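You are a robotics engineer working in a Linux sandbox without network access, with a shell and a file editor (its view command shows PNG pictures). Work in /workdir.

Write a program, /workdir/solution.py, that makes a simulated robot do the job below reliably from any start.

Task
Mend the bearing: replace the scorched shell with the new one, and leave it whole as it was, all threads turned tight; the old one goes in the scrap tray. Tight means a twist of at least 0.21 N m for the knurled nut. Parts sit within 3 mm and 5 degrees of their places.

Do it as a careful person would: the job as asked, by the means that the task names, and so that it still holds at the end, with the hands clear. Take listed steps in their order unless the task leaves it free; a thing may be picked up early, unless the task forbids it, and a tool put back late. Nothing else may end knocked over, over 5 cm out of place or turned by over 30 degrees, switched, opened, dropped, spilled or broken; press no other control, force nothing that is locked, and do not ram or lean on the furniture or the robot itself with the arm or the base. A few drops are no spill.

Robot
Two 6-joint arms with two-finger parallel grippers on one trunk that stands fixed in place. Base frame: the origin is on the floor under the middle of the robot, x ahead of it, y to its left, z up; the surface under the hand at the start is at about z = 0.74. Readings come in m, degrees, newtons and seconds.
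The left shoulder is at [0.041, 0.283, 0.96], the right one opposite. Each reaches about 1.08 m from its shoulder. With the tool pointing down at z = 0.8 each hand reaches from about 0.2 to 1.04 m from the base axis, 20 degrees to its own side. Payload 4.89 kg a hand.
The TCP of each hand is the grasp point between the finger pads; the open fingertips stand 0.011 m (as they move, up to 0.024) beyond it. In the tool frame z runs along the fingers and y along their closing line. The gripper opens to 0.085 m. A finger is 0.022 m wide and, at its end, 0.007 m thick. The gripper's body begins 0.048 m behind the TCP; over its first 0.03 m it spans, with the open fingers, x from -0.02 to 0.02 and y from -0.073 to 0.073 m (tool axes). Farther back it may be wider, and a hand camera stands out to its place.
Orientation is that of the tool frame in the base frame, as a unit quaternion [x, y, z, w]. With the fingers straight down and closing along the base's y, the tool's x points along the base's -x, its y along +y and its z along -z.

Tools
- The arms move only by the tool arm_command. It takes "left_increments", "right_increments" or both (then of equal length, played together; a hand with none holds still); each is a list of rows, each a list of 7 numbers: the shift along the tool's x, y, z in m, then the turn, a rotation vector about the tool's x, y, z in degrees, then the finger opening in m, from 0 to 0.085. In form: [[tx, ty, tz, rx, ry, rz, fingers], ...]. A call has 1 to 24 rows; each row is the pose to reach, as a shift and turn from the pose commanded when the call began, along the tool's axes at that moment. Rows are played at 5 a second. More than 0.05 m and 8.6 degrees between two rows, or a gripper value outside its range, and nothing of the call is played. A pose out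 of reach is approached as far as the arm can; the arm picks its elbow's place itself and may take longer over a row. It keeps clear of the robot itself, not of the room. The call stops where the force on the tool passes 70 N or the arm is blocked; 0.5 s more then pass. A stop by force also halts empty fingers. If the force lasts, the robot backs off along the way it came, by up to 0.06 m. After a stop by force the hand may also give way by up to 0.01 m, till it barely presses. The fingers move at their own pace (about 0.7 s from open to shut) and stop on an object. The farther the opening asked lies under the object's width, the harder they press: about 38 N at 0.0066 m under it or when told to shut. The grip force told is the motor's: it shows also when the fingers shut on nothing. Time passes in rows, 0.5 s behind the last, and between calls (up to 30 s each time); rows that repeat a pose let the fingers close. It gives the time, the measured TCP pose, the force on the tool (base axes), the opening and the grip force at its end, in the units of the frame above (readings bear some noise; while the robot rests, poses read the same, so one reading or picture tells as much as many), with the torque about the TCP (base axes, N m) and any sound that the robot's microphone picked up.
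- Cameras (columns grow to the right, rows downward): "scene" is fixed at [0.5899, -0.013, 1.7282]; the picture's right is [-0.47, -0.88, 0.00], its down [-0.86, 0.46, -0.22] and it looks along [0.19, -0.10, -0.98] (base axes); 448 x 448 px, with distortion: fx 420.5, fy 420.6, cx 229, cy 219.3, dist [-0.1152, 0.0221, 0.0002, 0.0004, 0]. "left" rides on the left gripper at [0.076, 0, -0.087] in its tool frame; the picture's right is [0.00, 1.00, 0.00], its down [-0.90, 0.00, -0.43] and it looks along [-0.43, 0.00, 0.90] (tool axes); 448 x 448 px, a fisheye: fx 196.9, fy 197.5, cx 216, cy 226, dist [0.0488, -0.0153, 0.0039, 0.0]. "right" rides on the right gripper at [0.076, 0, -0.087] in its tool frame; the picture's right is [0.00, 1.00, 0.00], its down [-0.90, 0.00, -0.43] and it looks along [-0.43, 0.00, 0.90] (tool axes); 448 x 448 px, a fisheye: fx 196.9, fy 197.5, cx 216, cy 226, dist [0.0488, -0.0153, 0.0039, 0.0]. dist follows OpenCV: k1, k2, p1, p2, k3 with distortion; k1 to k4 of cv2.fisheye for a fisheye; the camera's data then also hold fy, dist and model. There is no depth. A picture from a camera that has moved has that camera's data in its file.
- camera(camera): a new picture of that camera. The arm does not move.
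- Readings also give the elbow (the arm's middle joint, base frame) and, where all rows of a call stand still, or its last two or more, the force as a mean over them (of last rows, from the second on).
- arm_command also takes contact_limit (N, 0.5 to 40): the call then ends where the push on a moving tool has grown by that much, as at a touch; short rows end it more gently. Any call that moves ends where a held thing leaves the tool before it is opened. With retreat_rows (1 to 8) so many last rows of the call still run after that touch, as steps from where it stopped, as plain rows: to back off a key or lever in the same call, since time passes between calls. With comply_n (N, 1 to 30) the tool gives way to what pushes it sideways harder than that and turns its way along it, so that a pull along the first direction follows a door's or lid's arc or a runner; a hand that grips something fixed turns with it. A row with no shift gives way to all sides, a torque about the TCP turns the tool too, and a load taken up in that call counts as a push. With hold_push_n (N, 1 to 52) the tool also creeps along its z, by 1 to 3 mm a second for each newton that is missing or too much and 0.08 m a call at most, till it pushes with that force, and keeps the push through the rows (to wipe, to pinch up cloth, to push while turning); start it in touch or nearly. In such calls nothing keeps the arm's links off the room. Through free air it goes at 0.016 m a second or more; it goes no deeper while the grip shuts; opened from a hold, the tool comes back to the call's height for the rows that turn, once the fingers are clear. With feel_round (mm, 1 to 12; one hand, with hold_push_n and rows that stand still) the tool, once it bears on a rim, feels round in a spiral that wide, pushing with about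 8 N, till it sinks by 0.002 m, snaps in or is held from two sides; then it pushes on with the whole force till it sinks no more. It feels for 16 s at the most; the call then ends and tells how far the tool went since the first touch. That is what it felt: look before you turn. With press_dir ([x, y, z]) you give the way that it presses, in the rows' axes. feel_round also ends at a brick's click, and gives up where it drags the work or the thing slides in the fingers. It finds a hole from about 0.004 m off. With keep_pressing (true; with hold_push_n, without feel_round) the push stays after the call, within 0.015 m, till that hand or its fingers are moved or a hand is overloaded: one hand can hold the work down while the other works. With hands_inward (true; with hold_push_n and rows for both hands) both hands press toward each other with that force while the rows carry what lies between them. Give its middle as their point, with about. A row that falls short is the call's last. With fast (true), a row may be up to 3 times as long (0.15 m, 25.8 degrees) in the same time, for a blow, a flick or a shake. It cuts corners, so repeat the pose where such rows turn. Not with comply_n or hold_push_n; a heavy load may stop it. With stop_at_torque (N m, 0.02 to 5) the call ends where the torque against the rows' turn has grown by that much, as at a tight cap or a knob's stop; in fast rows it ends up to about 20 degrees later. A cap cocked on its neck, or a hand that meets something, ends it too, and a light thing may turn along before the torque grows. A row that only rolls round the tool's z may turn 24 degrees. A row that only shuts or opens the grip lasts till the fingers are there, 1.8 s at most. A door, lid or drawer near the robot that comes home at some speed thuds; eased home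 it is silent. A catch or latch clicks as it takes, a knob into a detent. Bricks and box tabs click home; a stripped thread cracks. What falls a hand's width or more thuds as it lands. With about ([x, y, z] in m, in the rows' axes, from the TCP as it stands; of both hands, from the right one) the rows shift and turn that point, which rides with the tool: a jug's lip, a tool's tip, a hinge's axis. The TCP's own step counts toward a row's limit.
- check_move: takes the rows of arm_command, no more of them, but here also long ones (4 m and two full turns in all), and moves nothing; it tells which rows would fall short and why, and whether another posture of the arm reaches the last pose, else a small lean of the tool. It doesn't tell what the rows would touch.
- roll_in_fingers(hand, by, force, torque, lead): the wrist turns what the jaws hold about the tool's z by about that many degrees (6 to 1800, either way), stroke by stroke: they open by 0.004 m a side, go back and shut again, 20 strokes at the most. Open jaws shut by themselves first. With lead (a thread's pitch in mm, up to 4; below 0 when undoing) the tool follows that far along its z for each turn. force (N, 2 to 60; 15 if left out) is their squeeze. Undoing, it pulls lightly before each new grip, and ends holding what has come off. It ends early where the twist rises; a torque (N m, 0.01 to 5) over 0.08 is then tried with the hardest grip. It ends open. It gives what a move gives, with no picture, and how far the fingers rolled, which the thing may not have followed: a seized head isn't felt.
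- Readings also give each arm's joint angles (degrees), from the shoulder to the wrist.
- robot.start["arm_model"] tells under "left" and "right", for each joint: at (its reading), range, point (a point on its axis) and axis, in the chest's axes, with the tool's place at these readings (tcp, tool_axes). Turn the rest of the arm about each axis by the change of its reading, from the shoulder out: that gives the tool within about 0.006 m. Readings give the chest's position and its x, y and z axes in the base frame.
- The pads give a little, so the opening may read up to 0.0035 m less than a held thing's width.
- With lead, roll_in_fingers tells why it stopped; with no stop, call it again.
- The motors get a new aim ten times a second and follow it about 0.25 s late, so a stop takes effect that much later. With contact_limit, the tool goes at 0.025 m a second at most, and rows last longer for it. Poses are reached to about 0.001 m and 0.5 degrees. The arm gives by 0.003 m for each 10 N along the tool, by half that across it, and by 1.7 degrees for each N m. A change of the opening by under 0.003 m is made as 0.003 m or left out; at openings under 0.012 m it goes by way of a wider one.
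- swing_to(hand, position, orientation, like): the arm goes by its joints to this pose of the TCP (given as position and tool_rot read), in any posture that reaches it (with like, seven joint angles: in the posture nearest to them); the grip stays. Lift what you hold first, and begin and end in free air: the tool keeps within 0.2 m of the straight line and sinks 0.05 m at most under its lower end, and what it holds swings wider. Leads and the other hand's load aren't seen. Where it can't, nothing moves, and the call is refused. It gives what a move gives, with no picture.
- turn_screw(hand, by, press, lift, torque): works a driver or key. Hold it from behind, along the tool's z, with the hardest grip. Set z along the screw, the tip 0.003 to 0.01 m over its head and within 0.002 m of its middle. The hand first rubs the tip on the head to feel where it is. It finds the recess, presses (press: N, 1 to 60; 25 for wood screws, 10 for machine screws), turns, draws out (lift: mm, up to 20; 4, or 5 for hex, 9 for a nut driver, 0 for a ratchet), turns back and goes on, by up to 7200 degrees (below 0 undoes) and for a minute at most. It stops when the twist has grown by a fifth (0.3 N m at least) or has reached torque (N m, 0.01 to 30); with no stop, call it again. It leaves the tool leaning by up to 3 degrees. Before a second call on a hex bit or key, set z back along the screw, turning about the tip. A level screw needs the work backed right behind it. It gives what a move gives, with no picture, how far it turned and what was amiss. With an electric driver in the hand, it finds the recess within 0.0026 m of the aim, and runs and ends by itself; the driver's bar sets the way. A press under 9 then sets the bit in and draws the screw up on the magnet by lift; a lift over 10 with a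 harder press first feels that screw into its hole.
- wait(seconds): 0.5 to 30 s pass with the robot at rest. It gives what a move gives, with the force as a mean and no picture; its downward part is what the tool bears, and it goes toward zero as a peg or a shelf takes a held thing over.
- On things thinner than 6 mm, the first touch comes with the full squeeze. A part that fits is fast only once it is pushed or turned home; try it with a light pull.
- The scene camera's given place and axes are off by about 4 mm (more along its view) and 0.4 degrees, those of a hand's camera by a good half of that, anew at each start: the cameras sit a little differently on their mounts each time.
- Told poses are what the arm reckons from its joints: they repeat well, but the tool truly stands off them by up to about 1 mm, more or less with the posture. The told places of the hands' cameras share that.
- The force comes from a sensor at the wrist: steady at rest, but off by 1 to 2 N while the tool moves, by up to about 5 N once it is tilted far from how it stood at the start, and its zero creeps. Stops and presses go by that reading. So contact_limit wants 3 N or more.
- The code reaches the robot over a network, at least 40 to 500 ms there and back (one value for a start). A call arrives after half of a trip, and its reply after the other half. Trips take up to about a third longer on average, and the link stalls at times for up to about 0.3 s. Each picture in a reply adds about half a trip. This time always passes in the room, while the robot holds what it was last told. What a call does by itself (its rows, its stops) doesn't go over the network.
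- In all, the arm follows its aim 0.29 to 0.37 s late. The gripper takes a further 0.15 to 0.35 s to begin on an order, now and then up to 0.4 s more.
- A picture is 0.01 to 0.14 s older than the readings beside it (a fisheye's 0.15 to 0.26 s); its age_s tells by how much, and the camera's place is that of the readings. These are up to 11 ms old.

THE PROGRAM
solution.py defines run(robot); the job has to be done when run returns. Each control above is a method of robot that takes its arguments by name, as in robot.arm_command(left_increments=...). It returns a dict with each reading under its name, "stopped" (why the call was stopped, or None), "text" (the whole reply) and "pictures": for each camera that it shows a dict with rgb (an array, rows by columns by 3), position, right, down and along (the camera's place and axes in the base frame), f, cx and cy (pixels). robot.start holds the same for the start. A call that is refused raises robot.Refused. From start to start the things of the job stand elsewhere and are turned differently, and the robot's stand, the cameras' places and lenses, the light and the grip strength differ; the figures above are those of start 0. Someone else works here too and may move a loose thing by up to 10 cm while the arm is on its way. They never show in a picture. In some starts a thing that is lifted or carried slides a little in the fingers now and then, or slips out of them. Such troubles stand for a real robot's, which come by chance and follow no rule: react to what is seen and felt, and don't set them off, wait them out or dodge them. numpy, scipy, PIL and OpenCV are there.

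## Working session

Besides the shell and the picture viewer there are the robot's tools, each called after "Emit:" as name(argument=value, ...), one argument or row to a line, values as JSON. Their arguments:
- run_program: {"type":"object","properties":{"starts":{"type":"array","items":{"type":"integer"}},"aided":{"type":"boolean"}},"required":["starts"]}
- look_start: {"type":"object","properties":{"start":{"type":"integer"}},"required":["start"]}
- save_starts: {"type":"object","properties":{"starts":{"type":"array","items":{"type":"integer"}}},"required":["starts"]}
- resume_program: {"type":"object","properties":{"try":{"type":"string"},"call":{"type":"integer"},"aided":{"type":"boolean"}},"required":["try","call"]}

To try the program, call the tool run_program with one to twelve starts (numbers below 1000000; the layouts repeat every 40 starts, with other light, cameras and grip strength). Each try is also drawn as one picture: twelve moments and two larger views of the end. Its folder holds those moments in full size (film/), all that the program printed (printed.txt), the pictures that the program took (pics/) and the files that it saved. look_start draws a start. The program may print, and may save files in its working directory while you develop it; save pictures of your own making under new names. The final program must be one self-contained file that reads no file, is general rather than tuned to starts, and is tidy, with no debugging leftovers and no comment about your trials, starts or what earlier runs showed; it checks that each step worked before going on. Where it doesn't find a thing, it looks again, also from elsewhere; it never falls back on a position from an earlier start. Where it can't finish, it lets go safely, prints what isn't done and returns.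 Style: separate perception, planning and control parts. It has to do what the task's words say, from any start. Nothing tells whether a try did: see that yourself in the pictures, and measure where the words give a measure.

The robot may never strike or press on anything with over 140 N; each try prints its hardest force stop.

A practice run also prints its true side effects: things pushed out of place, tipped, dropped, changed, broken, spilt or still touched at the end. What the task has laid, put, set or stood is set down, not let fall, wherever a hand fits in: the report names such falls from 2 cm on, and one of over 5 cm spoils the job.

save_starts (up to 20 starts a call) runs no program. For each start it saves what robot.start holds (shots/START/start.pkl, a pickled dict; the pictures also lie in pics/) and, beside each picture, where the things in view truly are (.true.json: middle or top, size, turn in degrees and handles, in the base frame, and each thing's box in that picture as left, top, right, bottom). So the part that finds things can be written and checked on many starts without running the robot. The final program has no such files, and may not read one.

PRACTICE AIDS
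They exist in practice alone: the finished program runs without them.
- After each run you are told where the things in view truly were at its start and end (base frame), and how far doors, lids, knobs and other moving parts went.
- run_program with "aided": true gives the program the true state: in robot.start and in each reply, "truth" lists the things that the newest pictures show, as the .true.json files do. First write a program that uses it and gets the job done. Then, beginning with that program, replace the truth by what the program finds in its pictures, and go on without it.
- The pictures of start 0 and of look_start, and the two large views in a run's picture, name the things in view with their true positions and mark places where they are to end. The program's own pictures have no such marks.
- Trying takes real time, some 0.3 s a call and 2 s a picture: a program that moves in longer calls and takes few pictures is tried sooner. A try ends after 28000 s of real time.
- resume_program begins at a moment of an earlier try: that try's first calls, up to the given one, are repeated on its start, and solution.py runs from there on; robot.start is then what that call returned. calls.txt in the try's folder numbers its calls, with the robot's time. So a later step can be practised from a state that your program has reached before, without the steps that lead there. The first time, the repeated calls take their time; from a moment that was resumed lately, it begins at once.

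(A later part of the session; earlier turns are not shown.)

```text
Done: check that the first nut is still tight.
    #387 809.7 l n7 [758.3 258.4 876.7] h121.0 l0.4 j6 123 F[0.0, 0.3, -0.1] Mz0.01 w36.5 g0   
    #388 811.7 l n1 [759.5 259.1 869.8] h121.0 l0.2 j6 123 F[0.2, 0.5, 1.0] Mz-0.02 w85.1 g0   
  view 25 (#390) left
  sighting scorched shell 0.90 [781.3 224.8 743.9] h89.4 l0.0 mid [781.3 224.8 758.1] ['[0.781, 0.224, 0.758] y-91 t0'] (0.2s)
    #391 814.7 l n1 [758.3 259.3 869.6] h120.9 l0.1 j6 123 F[0.2, 0.3, 0.7] Mz0.00 w85.1 g0   
  view 26 (#393) left
  sighting scrap tray 0.80 [780.7 225.2 739.9] h89.8 l0.0 mid [780.7 225.2 755.9] ['[0.78, 0.225, 0.756] y-90 t0'] (0.2s)
Done: check that the scorched shell is still in the tray.
    #394 820.6 l n16 [545.9 376.3 1099.5] h1.0 l0.3 j6 -10 F[-0.1, 0.7, -0.6] Mz-0.02 w85.1 g0

start 12: the program ran to its end; ended at 406 s after 191 calls; force stops 0; side effects: none; picture: runs/011_start12/film.png
truly, at the start (base frame, m): new shell middle [0.711, -0.012, 0.754], turned 176.0 degrees; bearing cap middle [0.81, -0.01, 0.808], turned -90.0 degrees; knurled nut middle [0.81, 0.032, 0.824], turned -90.0 degrees; knurled nut middle [0.81, -0.052, 0.824], turned -90.0 degrees; scorched shell middle [0.81, -0.01, 0.8], turned -90.0 degrees; scrap tray top [0.78, 0.175, 0.744], turned -90.0 degrees; scrap tray middle [0.78, 0.175, 0.756], turned -90.0 degrees; parts board middle [0.77, -0.175, 0.747], turned -90.0 degrees
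truly, at the end (base frame, m): new shell middle [0.81, -0.01, 0.8], turned 90.0 degrees; bearing cap middle [0.674, 0.11, 0.762], turned -90.0 degrees; knurled nut middle [0.9, 0.125, 0.748], turned 64.0 degrees; knurled nut middle [0.705, -0.084, 0.748], turned 58.0 degrees; scorched shell middle [0.78, 0.175, 0.758], turned -90.0 degrees; scrap tray top [0.78, 0.175, 0.744], turned -90.0 degrees
 w85.2 g0   
  view 15 (#181) left
  sighting new shell 0.82 [809.9 -33.4 770.3] h-91.8 l106.6 mid [809.9 -19.7 766.2] ['[0.81, -0.01, 0.8] y90 t0'] (1.4s)
Trying again: the new shell does not show on its seat.
    #182 374.1 l n1 [809.4 -59.7 870.7] h-90.3 l0.2 j6 -66 F[0.9, 0.0, -0.6] Mz0.00 w85.2 g0   
  view 16 (#184) left
  sighting new shell 0.87 [809.6 -31.4 768.6] h-90.8 l103.7 mid [809.7 -17.6 765.2] ['[0.81, -0.01, 0.8] y90 t0'] (1.5s)
  transfer left new shell None (0.0s)
  transfer left new shell None (0.5s)
  transfer right new shell None (0.5s)
  transfer left new shell None (0.5s)
  transfer right new shell None (0.5s)
  transfer left new shell None (0.5s)
  transfer right new shell None (0.5s)
  transfer left new shell None (0.5s)
  transfer right new shell None (0.5s)
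Trying again: there is no way to take the new shell where it lies.
    #185 383.4 l n1 [809.7 -57.5 870.6] h-90.3 l0.2 j6 -66 F[1.0, 0.0, -0.4] Mz-0.01 w85.2 g0   
  view 17 (#187) left
  sighting new shell 0.82 [809.8 -30.9 770.0] h-93.4 l103.1 mid [809.7 -17.  766.8] ['[0.81, -0.01, 0.8] y90 t0'] (1.4s)
  transfer left new shell None (0.0s)
  transfer left new shell None (0.5s)
  transfer right new shell None (0.5s)
  transfer left new shell None (0.5s)
  transfer right new shell None (0.5s)
  transfer left new shell None (0.5s)
  transfer right new shell None (0.6s)
  transfer left new shell None (0.6s)
  transfer right new shell None (0.5s)
Trying again: there is no way to take the new shell where it lies.
    #188 392.9 l n1 [809.7 -57.6 870.7] h-90.3 l0.2 j6 -66 F[1.0, -0.3, -0.6] Mz-0.01 w85.2 g0   
  view 18 (#190) left
  sighting new shell 0.81 [809.8 -31.4 768.6] h-89.7 l103.5 mid [809.8 -17.5 765.2] ['[0.81, -0.01, 0.8] y90 t0'] (1.7s)
  transfer left new shell None (0.0s)
  transfer left new shell None (0.5s)
  transfer right new shell None (0.5s)
  transfer left new shell None (0.5s)
  transfer right new shell None (0.5s)
  transfer left new shell None (0.5s)
  transfer right new shell None (0.6s)
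  transfer left new shell None (0.7s)
  transfer right new shell None (0.7s)
Trying again: there is no way to take the new shell where it lies.
Giving up: it failed too often. Not done: seat the new shell; put the cap on; screw the first nut on tight; screw the second nut on tight; check that the first nut is still tight; check that the scorched shell is still in the tray.
    #191 405.7 l n14 [550.4 381.8 1098.3] h-0.2 l0.2 j6 -12 F[0.8, 0.0, -0.4] Mz-0.01 w85.2 g0

start 24: the program ran to its end; ended at 534 s after 272 calls; force stops 0; side effects: none; picture: runs/011_start24/film.png
truly, at the start (base frame, m): new shell middle [0.804, -0.108, 0.768], turned -91.0 degrees; bearing cap middle [0.81, -0.01, 0.808], turned -90.0 degrees; knurled nut middle [0.81, 0.032, 0.824], turned -90.0 degrees; knurled nut middle [0.81, -0.052, 0.824], turned -90.0 degrees; scorched shell middle [0.81, -0.01, 0.8], turned -90.0 degrees; scrap tray top [0.78, 0.175, 0.744], turned -90.0 degrees; parts board middle [0.814, -0.153, 0.747], turned -56.0 degrees; scrap tray middle [0.78, 0.175, 0.756], turned -90.0 degrees
truly, at the end (base frame, m): new shell middle [0.81, -0.01, 0.8], turned -90.0 degrees; bearing cap middle [0.705, -0.19, 0.762], turned -60.0 degrees; knurled nut middle [0.706, 0.051, 0.748], turned 51.0 degrees; knurled nut middle [0.706, -0.084, 0.748], turned 60.0 degrees; scorched shell middle [0.78, 0.175, 0.758], turned -60.0 degrees; scrap tray top [0.78, 0.175, 0.744], turned -90.0 degrees
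new shell 0.83 [810.8 14.2 770.2] h89.0 l106.0 mid [8.107e+02 5.000e-01 7.663e+02] ['[0.81, -0.01, 0.8] y-90 t0'] (2.4s)
Trying again: the new shell does not show on its seat.
    #252 498.5 l n1 [811.3 40.3 869.6] h90.3 l0.1 j6 108 F[-0.4, -0.8, -0.5] Mz-0.01 w85.1 g0   
  view 25 (#254) left
  sighting new shell 0.85 [810.6 -8.7 787.0] h89.8 l0.6 mid [810.6  -8.9 801.3] ['[0.81, -0.01, 0.8] y-90 t0'] (1.6s)
    #255 503.2 l n2 [811.1 -8.9 873.3] h89.8 l0.8 j6 111 F[-0.3, -0.5, -0.6] Mz0.00 w58.4 g0   
    #256 505.9 l n9 [811.6 -9.6 828.7] h89.8 l0.7 j6 111 F[0.0, -0.5, -0.1] Mz0.00 w58.4 g0 {'contact': 5.0}  
    #257 508.5 l n1 [811.0 -9.6 829.0] h89.8 l0.8 j6 111 F[-0.8, -0.4, -0.3] Mz0.01 w44.5 g43   
    #258 510.6 l n6 [811.1 -9.3 878.4] h89.8 l0.8 j6 111 F[-0.8, -0.2, -2.5] Mz-0.01 w44.5 g42   
    #259 511.6 l n1 [811.1 -9.2 887.4] h89.8 l0.9 j6 111 F[-0.3, -0.7, -2.5] Mz-0.01 w44.5 g43   
    #260 512.7 l n1 [811.3 -9.1 888.3] h89.8 l0.4 j6 111 F[-0.5, -0.3, -2.3] Mz-0.01 w44.5 g42   
    #261 513.8 l n1 [811.1 -9.1 859.9] h89.8 l0.4 j6 111 F[-0.3, -0.7, -1.8] Mz0.01 w44.5 g42   
    #262 514.8 l n1 [811.2 -9.2 855.2] h89.8 l0.4 j6 111 F[-0.3, -0.5, -2.3] Mz0.01 w44.5 g42   
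  view 26 (#264) left
  held 0.70 change in tool axes [-0.9 -0.6  0.8  0.2  0.1  0. ]
  housing moved [-0.27 -0.    0.51  0.    0.   -0.04] load [811.6  -8.2 827. ] ['[0.811, -0.01, 0.827] y-90 t0'] (0.1s)
    #265 517.9 l n1 [810.3 -9.5 855.6] h89.8 l0.4 j6 111 F[-0.2, -0.4, -2.5] Mz0.00 w44.5 g42   
    #266 522.1 l n16 [810.3 -9.3 828.9] h89.8 l0.5 j6 111 F[-0.1, -0.4, -2.0] Mz0.00 w44.5 g42 {'contact': 6.0} stopped in row 16 (left hand): CONTACT; the commanded  
    #267 523.5 l n1 [810.4 -9.3 829.1] h89.8 l0.5 j6 111 F[-0.1, -0.6, 0.0] Mz0.00 w57.9 g0   
    #268 525.0 l n3 [809.7 -10.0 874.1] h89.8 l0.4 j6 111 F[0.0, -0.5, -0.5] Mz0.00 w57.9 g0   
    #269 526.3 l n2 [810.5 30.8 870.0] h90.3 l0.3 j6 109 F[-0.3, -0.7, 0.0] Mz0.00 w85.1 g0   
  view 27 (#271) left
  sighting new shell 0.81 [810.3 14.3 769.9] h91.0 l105.7 mid [8.102e+02 6.000e-01 7.660e+02] ['[0.81, -0.01, 0.8] y-90 t0'] (2.1s)
Trying again: the new shell does not show on its seat.
Giving up: it failed too often. Not done: seat the new shell; put the cap on; screw the first nut on tight; screw the second nut on tight; check that the first nut is still tight; check that the scorched shell is still in the tray.
    #272 533.7 l n13 [549.3 380.5 1099.9] h0.0 l0.2 j6 -11 F[0.2, -0.3, -0.5] Mz0.00 w85.1 g0
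```

```bash
cd /workdir; for s in 2 3 7 28 30 6 25 8 21 38 12 24; do echo "== $s"; grep -E "Trying|Giving|left the tool|sound|out of reach|While" runs/011_start$s/printed.txt | cut -c1-170 | uniq -c | head -12; done; echo; grep -v "^    #" runs/011_start6/printed.txt | head -40 | cut -c1-200
```

```text
== 2
      1 Trying again: the fingers did not shut on the first nut.
== 3
== 7
      1     #121 259.1 l n6 [810.6 -10.8 864.3] h-90.2 l0.2 j6 -69 F[0.3, -0.2, -0.4] Mz-0.01 w34.3 g0  stopped in row 5 (left hand): the held thing left the tool; the commanded 
      1 Trying again: the scorched shell slipped out of the fingers.
== 28
== 30
== 6
      1     #100 214.3 l n6 [810.1 31.7 906.7] h147.1 l0.2 j6 165 F[-0.2, 0.1, -0.1] Mz0.00 w20.0 g0  stopped in row 6 (left hand): the held thing left the tool; the commanded po
      1 Trying again: the second nut slipped out of the fingers.
      1 Trying again: the new shell does not show on its seat.
      5 Trying again: there is no way to take the new shell where it lies.
      1 Giving up: it failed too often. Not done: seat the new shell; put the cap on; screw the first nut on tight; screw the second nut on tight; check that the first nut is sti
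== 25
      2 Trying again: the new shell does not show on its seat.
      1 Trying again: there is no way to take the new shell where it lies.
      1 Trying again: the new shell does not show on its seat.
      1 Trying again: there is no way to take the new shell where it lies.
      1 Trying again: the new shell does not show on its seat.
      1 Giving up: it failed too often. Not done: seat the new shell; put the cap on; screw the first nut on tight; screw the second nut on tight; check that the first nut is sti
== 8
== 21
== 38
      1 Trying again: the fingers did not shut on the new shell.
== 12
      1 Trying again: the new shell does not show on its seat.
      1 Trying again: there is no way to take the new shell where it lies.
      1 Trying again: the new shell does not show on its seat.
      3 Trying again: there is no way to take the new shell where it lies.
      1 Giving up: it failed too often. Not done: seat the new shell; put the cap on; screw the first nut on tight; screw the second nut on tight; check that the first nut is sti
== 24
      6 Trying again: the new shell does not show on its seat.
      1 Giving up: it failed too often. Not done: seat the new shell; put the cap on; screw the first nut on tight; screw the second nut on tight; check that the first nut is sti

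  view 0 (#5) scene
  survey bearing [821.4 -6.3 786.0] h90.0 l0.0; scrap tray [793.7 178.9 740.0] h90.0 l0.0; parts board [782.4 -170.1 740.0] h0.0 l0.0; new shell [756.1 60.5 740.0] h90.0 l0.0 (0.2s)
  view 1 (#8) left
  sighting bearing 0.76 [811.8 -9.6 786.0] h89.9 l0.0 mid [811.8  -9.6 786.5] ['[0.81, -0.01, 0.808] y-90 t0'] (0.5s)
  view 2 (#11) left
  view 3 (#14) left
  view 4 (#17) left
  view 5 (#20) left
  joint fit 0.70
  joint fit 0.70
  bearing left [809.9 -10.6 785.9] h89.9 l0.1 mount [-1.16  0.23  1.66 -0.18  0.1   0.04] (1.2s)
Done: find and measure the bearing.
Done: unscrew the first nut.
Trying again: the second nut slipped out of the fingers.
  view 6 (#104) left
  sighting second nut 0.44 [784.6 23.5 758.9] h-58.2 l25.7 mid [786.5  20.4 766.6] ['[0.799, 0.01, 0.83] y166 t90', '[0.705, -0.07, 0.748] y11 t0'] (6.1s)
  view 7 (#107) left
  sighting second nut 0.72 [802.5 18.8 821.1] h79.1 l94.3 mid [800.6  10.5 820.5] ['[0.799, 0.01, 0.83] y166 t90', '[0.705, -0.07, 0.748] y11 t0'] (6.6s)
  transfer left second nut None (9.3s)
  transfer right second nut None (9.1s)
  transfer left second nut cost 1.5 w28 take [800.5 9.4 841.9] h77.2 l4.3 put [713.4 -10.6 753.7] h90.0 l90.0 (5.4s)
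Done: unscrew the second nut.
Done: take the cap off.
  view 8 (#137) left
  sighting scrap tray 0.73 [779.6 174.3 739.9] h89.9 l0.0 mid [779.6 174.3 755.9] ['[0.78, 0.175, 0.756] y-90 t0'] (0.2s)
  view 9 (#145) left
  sighting scorched shell 0.82 [779.3 174.6 743.9] h120.1 l0.0 mid [779.3 174.6 758.2] ['[0.78, 0.175, 0.758] y-60 t0'] (0.3s)
  view 10 (#148) left
  sighting scrap tray 0.76 [779.6 174.2 739.9] h89.9 l0.0 mid [779.6 174.2 755.9] ['[0.78, 0.175, 0.756] y-90 t0'] (0.2s)
Done: put the scorched shell in the scrap tray.
  view 11 (#151) left
  sighting new shell 0.86 [742.6 55.4 739.9] h85.5 l0.0 mid [742.6  55.4 754.2] ['[0.743, 0.056, 0.754] y-94 t0'] (0.4s)
  transfer left new shell cost 0.6 w45 take [742.6 55.4 781.5] h85.5 l0.0 put [809.9 -10.6 785.9] h89.9 l0.1 (0.1s)
  view 12 (#162) left
  held 0.74 change in tool axes [-0.3  0.1 -0.5  0.1 -0.2  0.2]
  housing moved [-0.13 -0.06  0.29  0.    0.   -0.04] load [809.6 -10.1 828.8] ['[0.81, -0.01, 0.829] y-90 t1'] (0.2s)
  view 13 (#169) left
  sighting new shell 0.82 [809.9 12.5 770.7] h89.5 l106.8 mid [809.9  -1.2 766.6] ['[0.81, -0.01, 0.8] y-90 t0'] (1.6s)
Trying again: the new shell does not show on its seat.
  view 14 (#172) left
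```

```bash
cd /workdir && grep -n -B8 -A22 "slipped" runs/011_start6/printed.txt | cut -c1-190; echo; grep -B6 -A14 "slipped" runs/011_start7/printed.txt | cut -c1-190;  echo; grep -B10 -A22 "did not shut" runs/011_start2/printed.txt | cut -c1-190; echo; grep -B10 -A22 "did not shut" runs/011_start38/printed.txt | cut -c1-190
```

```text
94-    #93 199.5 l n14 [809.9 32.0 849.0] h146.8 l0.1 j6 165 F[0.2, 0.5, 0.3] Mz-0.04 w27.5 g26   
95-    #94 200.9 l n1 [809.9 31.9 849.0] h146.8 l0.1 j6 165 F[0.4, 0.2, 0.1] Mz-0.01 w35.9 g0   
96-    #95 204.4 l n14 [809.9 31.9 849.2] h176.9 l0.4 j6 -165 F[0.0, 0.2, 0.5] Mz-0.01 w35.9 g0   
97-    #96 205.8 l n1 [809.8 32.0 849.1] h176.9 l0.4 j6 -165 F[0.0, 2.7, 0.3] Mz-0.03 w27.5 g27   
98-    #97 209.3 l n14 [810.2 32.1 849.8] h147.1 l0.1 j6 165 F[0.1, 0.2, 0.2] Mz-0.01 w27.5 g26   
99-    #98 211.1 l n5 [809.8 31.8 857.4] h147.1 l0.1 j6 165 F[-0.1, 0.3, -0.8] Mz-0.02 w27.5 g27 {'contact': 4.0}  
100-    #99 212.5 l n1 [809.8 31.8 857.2] h147.1 l0.1 j6 165 F[-0.1, 0.4, -0.8] Mz-0.01 w27.5 g47   
101-    #100 214.3 l n6 [810.1 31.7 906.7] h147.1 l0.2 j6 165 F[-0.2, 0.1, -0.1] Mz0.00 w20.0 g0  stopped in row 6 (left hand): the held thing left the tool; the commanded pose is now the me
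102:Trying again: the second nut slipped out of the fingers.
103-    #101 215.3 l n1 [810.3 31.9 940.7] h147.1 l0.2 j6 165 F[-0.2, 0.3, -0.4] Mz-0.03 w20.0 g0   
104-    #102 216.8 l n4 [789.8 66.9 940.6] h119.8 l0.3 j6 136 F[0.2, -0.4, 0.2] Mz0.00 w84.8 g0   
105-  view 6 (#104) left
106-  sighting second nut 0.44 [784.6 23.5 758.9] h-58.2 l25.7 mid [786.5  20.4 766.6] ['[0.799, 0.01, 0.83] y166 t90', '[0.705, -0.07, 0.748] y11 t0'] (6.1s)
107-    #105 227.5 l n12 [821.2 40.3 940.1] h29.9 l0.2 j6 47 F[-0.2, 0.6, 0.6] Mz-0.01 w84.8 g0   
108-  view 7 (#107) left
109-  sighting second nut 0.72 [802.5 18.8 821.1] h79.1 l94.3 mid [800.6  10.5 820.5] ['[0.799, 0.01, 0.83] y166 t90', '[0.705, -0.07, 0.748] y11 t0'] (6.6s)
110-  transfer left second nut None (9.3s)
111-  transfer right second nut None (9.1s)
112-  transfer left second nut cost 1.5 w28 take [800.5 9.4 841.9] h77.2 l4.3 put [713.4 -10.6 753.7] h90.0 l90.0 (5.4s)
113-    #108 260.7 l n6 [799.7 5.9 886.9] h77.4 l4.2 j6 99 F[0.2, 0.5, 0.2] Mz0.00 w40.8 g0   
114-    #109 263.5 l n10 [800.3 9.5 842.2] h77.4 l4.2 j6 98 F[0.1, 0.3, 0.8] Mz-0.04 w40.8 g0 {'contact': 5.0}  
115-    #110 265.7 l n1 [800.3 9.5 842.2] h77.4 l4.2 j6 98 F[0.0, 0.5, 0.5] Mz-0.02 w27.3 g48   
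116-    #111 267.6 l n6 [800.8 9.6 891.4] h77.4 l4.2 j6 98 F[-0.1, 0.9, -1.1] Mz-0.02 w27.3 g48   
117-    #112 270.5 l n10 [705.2 -11.1 886.5] h0.0 l0.3 j6 24 F[0.7, 0.0, -0.6] Mz-0.01 w27.3 g48   
118-    #113 271.6 l n2 [705.9 -10.3 820.6] h0.0 l0.1 j6 24 F[-0.4, 0.6, 0.1] Mz-0.01 w27.3 g48   
119-    #114 276.5 l n21 [705.5 -10.3 766.3] h0.0 l0.1 j6 24 F[0.1, 0.4, 1.0] Mz0.00 w27.3 g48 {'contact': 5.0} stopped in row 21 (left hand): CONTACT; the commanded  
120-    #115 277.8 l n1 [705.5 -10.3 766.3] h0.0 l0.1 j6 24 F[-0.1, 0.5, 0.5] Mz0.00 w40.8 g0   
121-    #116 279.4 l n4 [705.5 -10.5 811.2] h0.0 l0.1 j6 24 F[-0.2, 0.3, -0.2] Mz0.00 w40.8 g0   
122-Done: unscrew the second nut.
123-    #117 280.6 l n2 [705.8 -10.4 874.5] h0.0 l0.1 j6 24 F[0.0, 0.6, -0.4] Mz-0.03 w40.8 g0   
124-    #118 281.9 l n3 [810.4 -10.4 886.2] h0.0 l0.2 j6 21 F[-0.2, 0.5, -0.1] Mz0.00 w25.9 g0   

Done: take the cap off.
    #117 249.7 l n1 [900.7 139.5 869.5] h-0.1 l0.0 j6 10 F[0.6, 0.4, -0.8] Mz0.00 w26.5 g0   
    #118 252.9 l n12 [811.1 -10.0 873.0] h-89.7 l0.0 j6 -69 F[0.5, 0.1, 0.2] Mz-0.01 w58.5 g0   
    #119 255.6 l n10 [810.7 -10.7 828.2] h-90.2 l0.1 j6 -69 F[-0.1, 0.1, 0.9] Mz0.01 w58.5 g0 {'contact': 5.0}  
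    #120 257.6 l n1 [810.7 -10.7 828.3] h-90.2 l0.1 j6 -69 F[-0.2, 0.0, 0.8] Mz0.01 w44.5 g45   
    #121 259.1 l n6 [810.6 -10.8 864.3] h-90.2 l0.2 j6 -69 F[0.3, -0.2, -0.4] Mz-0.01 w34.3 g0  stopped in row 5 (left hand): the held thing left the tool; the commanded pose is now the meas
Trying again: the scorched shell slipped out of the fingers.
    #122 260.1 l n1 [810.8 -10.7 894.7] h-90.2 l0.2 j6 -69 F[0.2, 0.0, -0.5] Mz0.00 w37.1 g0   
    #123 261.8 l n2 [810.6 -50.8 895.2] h-90.2 l0.1 j6 -67 F[0.3, 0.2, -0.2] Mz0.00 w85.3 g0   
  view 6 (#125) left
  sighting scorched shell 0.79 [811.0 -9.8 787.6] h90.3 l0.8 mid [811.  -10.  801.8] ['[0.811, -0.01, 0.8] y-90 t0'] (2.9s)
    #126 267.3 l n2 [810.9 -10.9 874.4] h-89.6 l0.9 j6 -68 F[-0.3, -0.7, 0.4] Mz-0.01 w58.1 g0   
    #127 270.0 l n10 [811.1 -10.6 829.3] h-89.6 l0.9 j6 -68 F[0.3, 0.2, 0.9] Mz0.01 w58.1 g0 {'contact': 5.0}  
    #128 272.1 l n1 [810.8 -10.7 829.4] h-89.7 l0.9 j6 -68 F[-2.2, -0.4, 1.1] Mz-0.02 w44.5 g44   
    #129 274.1 l n6 [811.3 -9.7 878.8] h-89.6 l1.1 j6 -68 F[0.2, -0.1, -2.2] Mz-0.02 w44.5 g44   
    #130 275.1 l n1 [810.8 -10.0 888.6] h-89.7 l0.9 j6 -68 F[0.1, -0.2, -2.4] Mz-0.01 w44.5 g44   
    #131 276.6 l n4 [780.1 145.7 887.8] h-89.7 l0.2 j6 -79 F[0.7, -0.7, -2.1] Mz-0.02 w44.5 g44   
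    #132 277.7 l n1 [780.7 145.4 870.4] h-90.3 l0.2 j6 -79 F[-0.1, 0.3, -1.9] Mz0.00 w44.5 g44   
  view 7 (#134) left
  sighting scrap tray 0.67 [780.7 174.4 740.3] h90.1 l0.0 mid [780.7 174.4 756.3] ['[0.78, 0.175, 0.756] y-90 t0'] (0.2s)
    #135 280.6 l n2 [780.3 174.5 834.6] h-89.7 l0.2 j6 -81 F[0.8, -0.4, -2.0] Mz0.00 w44.5 g44   

    #194 380.9 r n1 [669.7 -54.1 870.2] h89.8 l0.3 j6 -70 F[-0.1, -0.5, 0.0] Mz0.03 w85.2 g0   
  view 16 (#196) right
  sighting first nut 0.79 [669.3 -92.6 740.4] h4.9 l0.0 mid [669.3 -92.6 748.9] ['[0.669, -0.094, 0.748] y134 t0', '[0.744, 0.086, 0.748] y135 t0'] (0.1s)
  transfer right first nut cost 0.8 w28 take [669.3 -92.6 767.3] h79.9 l0.0 put [567.5 10.8 823.9] h0.2 l0.1 (1.2s)
    #197 384.6 r n2 [668.4 -92.8 870.2] h79.8 l0.0 j6 -63 F[0.1, -0.1, 0.3] Mz0.01 w85.2 g0   
    #198 386.5 r n2 [669.3 -92.7 812.5] h79.7 l0.3 j6 -63 F[0.1, 0.0, 0.1] Mz0.03 w41.3 g0   
    #199 389.2 r n10 [669.4 -92.8 767.3] h79.7 l0.3 j6 -63 F[0.0, -0.2, 0.2] Mz0.02 w41.3 g0 {'contact': 5.0}  
    #200 390.8 r n1 [669.4 -92.8 767.3] h80.2 l0.3 j6 -63 F[0.0, -0.3, 0.1] Mz0.03 w19.9 g0   
    #201 392.1 r n1 [669.4 -92.8 767.3] h80.2 l0.3 j6 -63 F[-0.1, 0.2, 0.0] Mz0.02 w41.3 g0   
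    #202 393.5 r n3 [669.3 -92.8 812.6] h80.2 l0.3 j6 -63 F[0.1, -0.1, -0.5] Mz0.01 w41.3 g0   
Trying again: the fingers did not shut on the first nut.
    #203 394.7 r n2 [669.0 -93.0 870.3] h80.2 l0.3 j6 -63 F[-0.4, 0.1, -0.5] Mz0.00 w41.3 g0   
    #204 396.6 r n2 [669.8 -52.8 870.5] h89.8 l0.2 j6 -70 F[-0.1, -0.5, -0.1] Mz0.03 w85.2 g0   
  view 17 (#206) right
  sighting first nut 0.77 [593.5 -120.4 740.4] h4.0 l0.0 mid [ 593.5 -120.4  748.9] ['[0.593, -0.121, 0.748] y136 t0', '[0.744, 0.086, 0.748] y135 t0'] (0.1s)
    #207 401.2 r n12 [633.3 -120.5 870.2] h0.1 l0.4 j6 15 F[-0.1, -0.2, -0.4] Mz0.02 w85.2 g0   
  view 18 (#209) right
  sighting first nut 0.82 [593.1 -120.2 740.4] h-10.9 l0.0 mid [ 593.1 -120.2  748.9] ['[0.593, -0.121, 0.748] y136 t0', '[0.744, 0.086, 0.748] y135 t0'] (0.1s)
  transfer right first nut cost 0.8 w28 take [593.1 -120.2 767.3] h19.1 l0.0 put [567.5 10.8 823.9] h-59.8 l0.1 (1.4s)
    #210 405.4 r n3 [593.6 -120.1 848.6] h19.1 l0.2 j6 -2 F[0.0, 0.4, -0.2] Mz0.02 w85.2 g0   
    #211 407.2 r n1 [592.7 -120.4 812.3] h19.0 l0.3 j6 -2 F[0.0, 0.1, 0.3] Mz0.03 w41.3 g0   
    #212 409.8 r n9 [593.2 -120.2 767.3] h19.0 l0.3 j6 -2 F[0.1, -0.2, 0.1] Mz0.04 w41.3 g0 {'contact': 5.0}  
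    #213 412.0 r n1 [593.1 -120.2 767.3] h19.0 l0.3 j6 -2 F[-0.2, 0.0, 0.0] Mz0.04 w28.1 g46   
    #214 413.9 r n6 [593.0 -120.3 817.3] h19.0 l0.3 j6 -2 F[-0.2, 0.2, -0.5] Mz0.00 w28.1 g46   
    #215 415.6 r n1 [593.0 -120.3 817.1] h19.0 l0.3 j6 -2 F[-0.1, 0.0, -0.8] Mz0.00 w28.1 g24   
    #216 416.8 r n2 [592.8 -120.2 874.9] h19.0 l0.2 j6 -2 F[-0.2, -0.2, -0.9] Mz0.01 w28.1 g25   
    #217 418.4 r n4 [567.7 11.2 874.7] h15.2 l0.2 j6 14 F[0.1, 0.2, -0.9] Mz0.00 w28.1 g24   
    #218 419.3 r n1 [567.0 10.8 867.7] h15.1 l0.2 j6 14 F[0.2, -0.3, -0.1] Mz0.02 w28.1 g25   
    #219 420.3 r n1 [567.3 10.7 863.4] h15.1 l0.2 j6 14 F[-0.1, -0.2, -0.2] Mz0.03 w28.1 g24   
  view 19 (#221) right
  held 0.70 change in tool axes [ 0.5  1.1  0.9  0.  -3.6 -0. ]
  housing moved [ 0.07  0.16  0.3   0.   -0.    0.05] load [567.5  11.9 844.4] ['[0.567, 0.011, 0.845] y131 t1', '[0.744, 0.086, 0.748] y135 t0'] (0.9s)
    #222 423.4 r n1 [568.6 9.7 864.0] h15.1 l3.5 j6 13 F[-0.4, -0.1, -1.0] Mz0.03 w28.1 g24   

  sighting new shell 0.70 [831.1 -182.3 749.8] h-9.2 l18.6 mid [ 830.4 -186.8  763.3] ['[0.829, -0.191, 0.762] y171 t25'] (0.6s)
  transfer left new shell None (0.0s)
  transfer left new shell cost 0.7 w45 take [819.8 -191.2 781.5] h-19.6 l34.7 put [705.6 -94.6 739.9] h-90.0 l0.0 (1.5s)
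    #148 328.9 r n19 [550.0 -379.9 1100.8] h0.0 l0.2 j6 -11 F[-0.6, -0.5, 0.3] Mz0.00 w85.1 g0   
    #149 333.2 l n17 [795.5 -200.3 869.9] h-19.3 l34.4 j6 20 F[0.0, -0.5, -0.8] Mz-0.05 w85.1 g0   
    #150 334.5 l n2 [796.1 -200.2 818.9] h-19.4 l34.5 j6 20 F[-0.7, -0.6, -0.9] Mz-0.03 w58.4 g0   
    #151 337.4 l n10 [820.4 -191.3 780.9] h-19.4 l34.5 j6 18 F[-0.3, -0.5, -1.3] Mz-0.02 w58.4 g0 {'contact': 5.0}  
    #152 339.0 l n1 [820.4 -191.4 781.0] h-19.9 l34.6 j6 18 F[-0.6, -0.4, -1.2] Mz-0.03 w37.1 g0   
    #153 340.5 l n1 [820.4 -191.4 780.9] h-19.9 l34.6 j6 18 F[-0.4, -0.3, -0.8] Mz-0.04 w58.4 g0   
    #154 341.9 l n3 [796.5 -199.3 818.3] h-19.9 l34.6 j6 19 F[0.1, -0.7, -1.5] Mz-0.01 w58.4 g0   
Trying again: the fingers did not shut on the new shell.
    #155 343.3 l n2 [796.1 -199.5 868.8] h-19.9 l34.6 j6 19 F[-0.4, -0.6, -1.7] Mz-0.03 w58.4 g0   
    #156 347.6 l n17 [548.9 380.5 1098.3] h-0.1 l0.3 j6 -11 F[0.0, 0.2, -0.4] Mz0.00 w58.4 g0   
    #157 351.8 r n12 [865.4 -167.0 870.1] h30.0 l0.3 j6 -22 F[-0.9, -0.5, -0.4] Mz0.01 w85.1 g0   
  view 12 (#159) right
  sighting new shell 0.86 [861.8 -259.2 739.9] h-0.1 l0.0 mid [ 861.8 -259.2  754.1] ['[0.862, -0.26, 0.754] y180 t0'] (0.2s)
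    #160 357.8 r n12 [881.7 -293.2 869.1] h-59.7 l0.2 j6 59 F[-0.5, -0.5, 0.2] Mz0.00 w85.1 g0   
  view 13 (#162) right
  sighting new shell 0.90 [860.9 -257.3 739.9] h0.0 l0.0 mid [ 860.9 -257.3  754.1] ['[0.862, -0.26, 0.754] y180 t0'] (0.3s)
  transfer left new shell None (0.0s)
  transfer left new shell None (0.1s)
  transfer right new shell cost 0.6 w45 take [860.9 -257.3 781.4] h0.0 l0.0 put [705.6 -94.6 739.9] h-90.0 l0.0 (1.8s)
    #163 364.7 r n8 [860.6 -257.1 825.3] h0.0 l0.0 j6 2 F[-0.1, -0.9, 0.0] Mz0.02 w58.4 g0   
    #164 367.4 r n9 [860.6 -256.8 781.2] h-0.1 l0.0 j6 2 F[-0.7, -1.0, 0.4] Mz0.01 w57.9 g0 {'contact': 5.0}  
    #165 369.8 r n1 [860.6 -256.6 781.2] h-0.1 l0.1 j6 2 F[-0.6, -0.6, 0.2] Mz0.01 w44.5 g48   
    #166 371.9 r n6 [860.7 -256.6 830.8] h-0.1 l0.0 j6 2 F[-0.4, -0.9, -2.6] Mz0.03 w44.5 g47   
    #167 375.1 r n12 [705.9 -95.1 825.9] h-89.8 l0.1 j6 106 F[-0.6, -0.8, -1.8] Mz0.03 w44.5 g47   
    #168 379.4 r n20 [705.4 -94.7 781.4] h-89.8 l0.1 j6 106 F[-0.2, -0.8, -1.2] Mz-0.01 w44.5 g48 {'contact': 5.0} stopped in row 18 (right hand): CONTACT; the commanded 
    #169 380.9 r n1 [705.4 -94.7 781.6] h-89.8 l0.1 j6 106 F[-0.5, -1.0, 0.2] Mz0.00 w57.9 g0   
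    #170 382.4 r n3 [705.7 -94.8 826.3] h-89.8 l0.1 j6 106 F[-0.5, -0.8, -0.6] Mz0.00 w57.9 g0   
    #171 385.8 r n12 [548.4 -378.7 1100.8] h-0.3 l0.2 j6 -11 F[-0.5, -0.6, -0.2] Mz0.02 w57.9 g0   
    #172 389.6 l n15 [739.2 -114.4 867.9] h-30.1 l0.2 j6 -1 F[-0.2, 0.2, 0.3] Mz0.00 w85.1 g0   
  view 14 (#174) left
```

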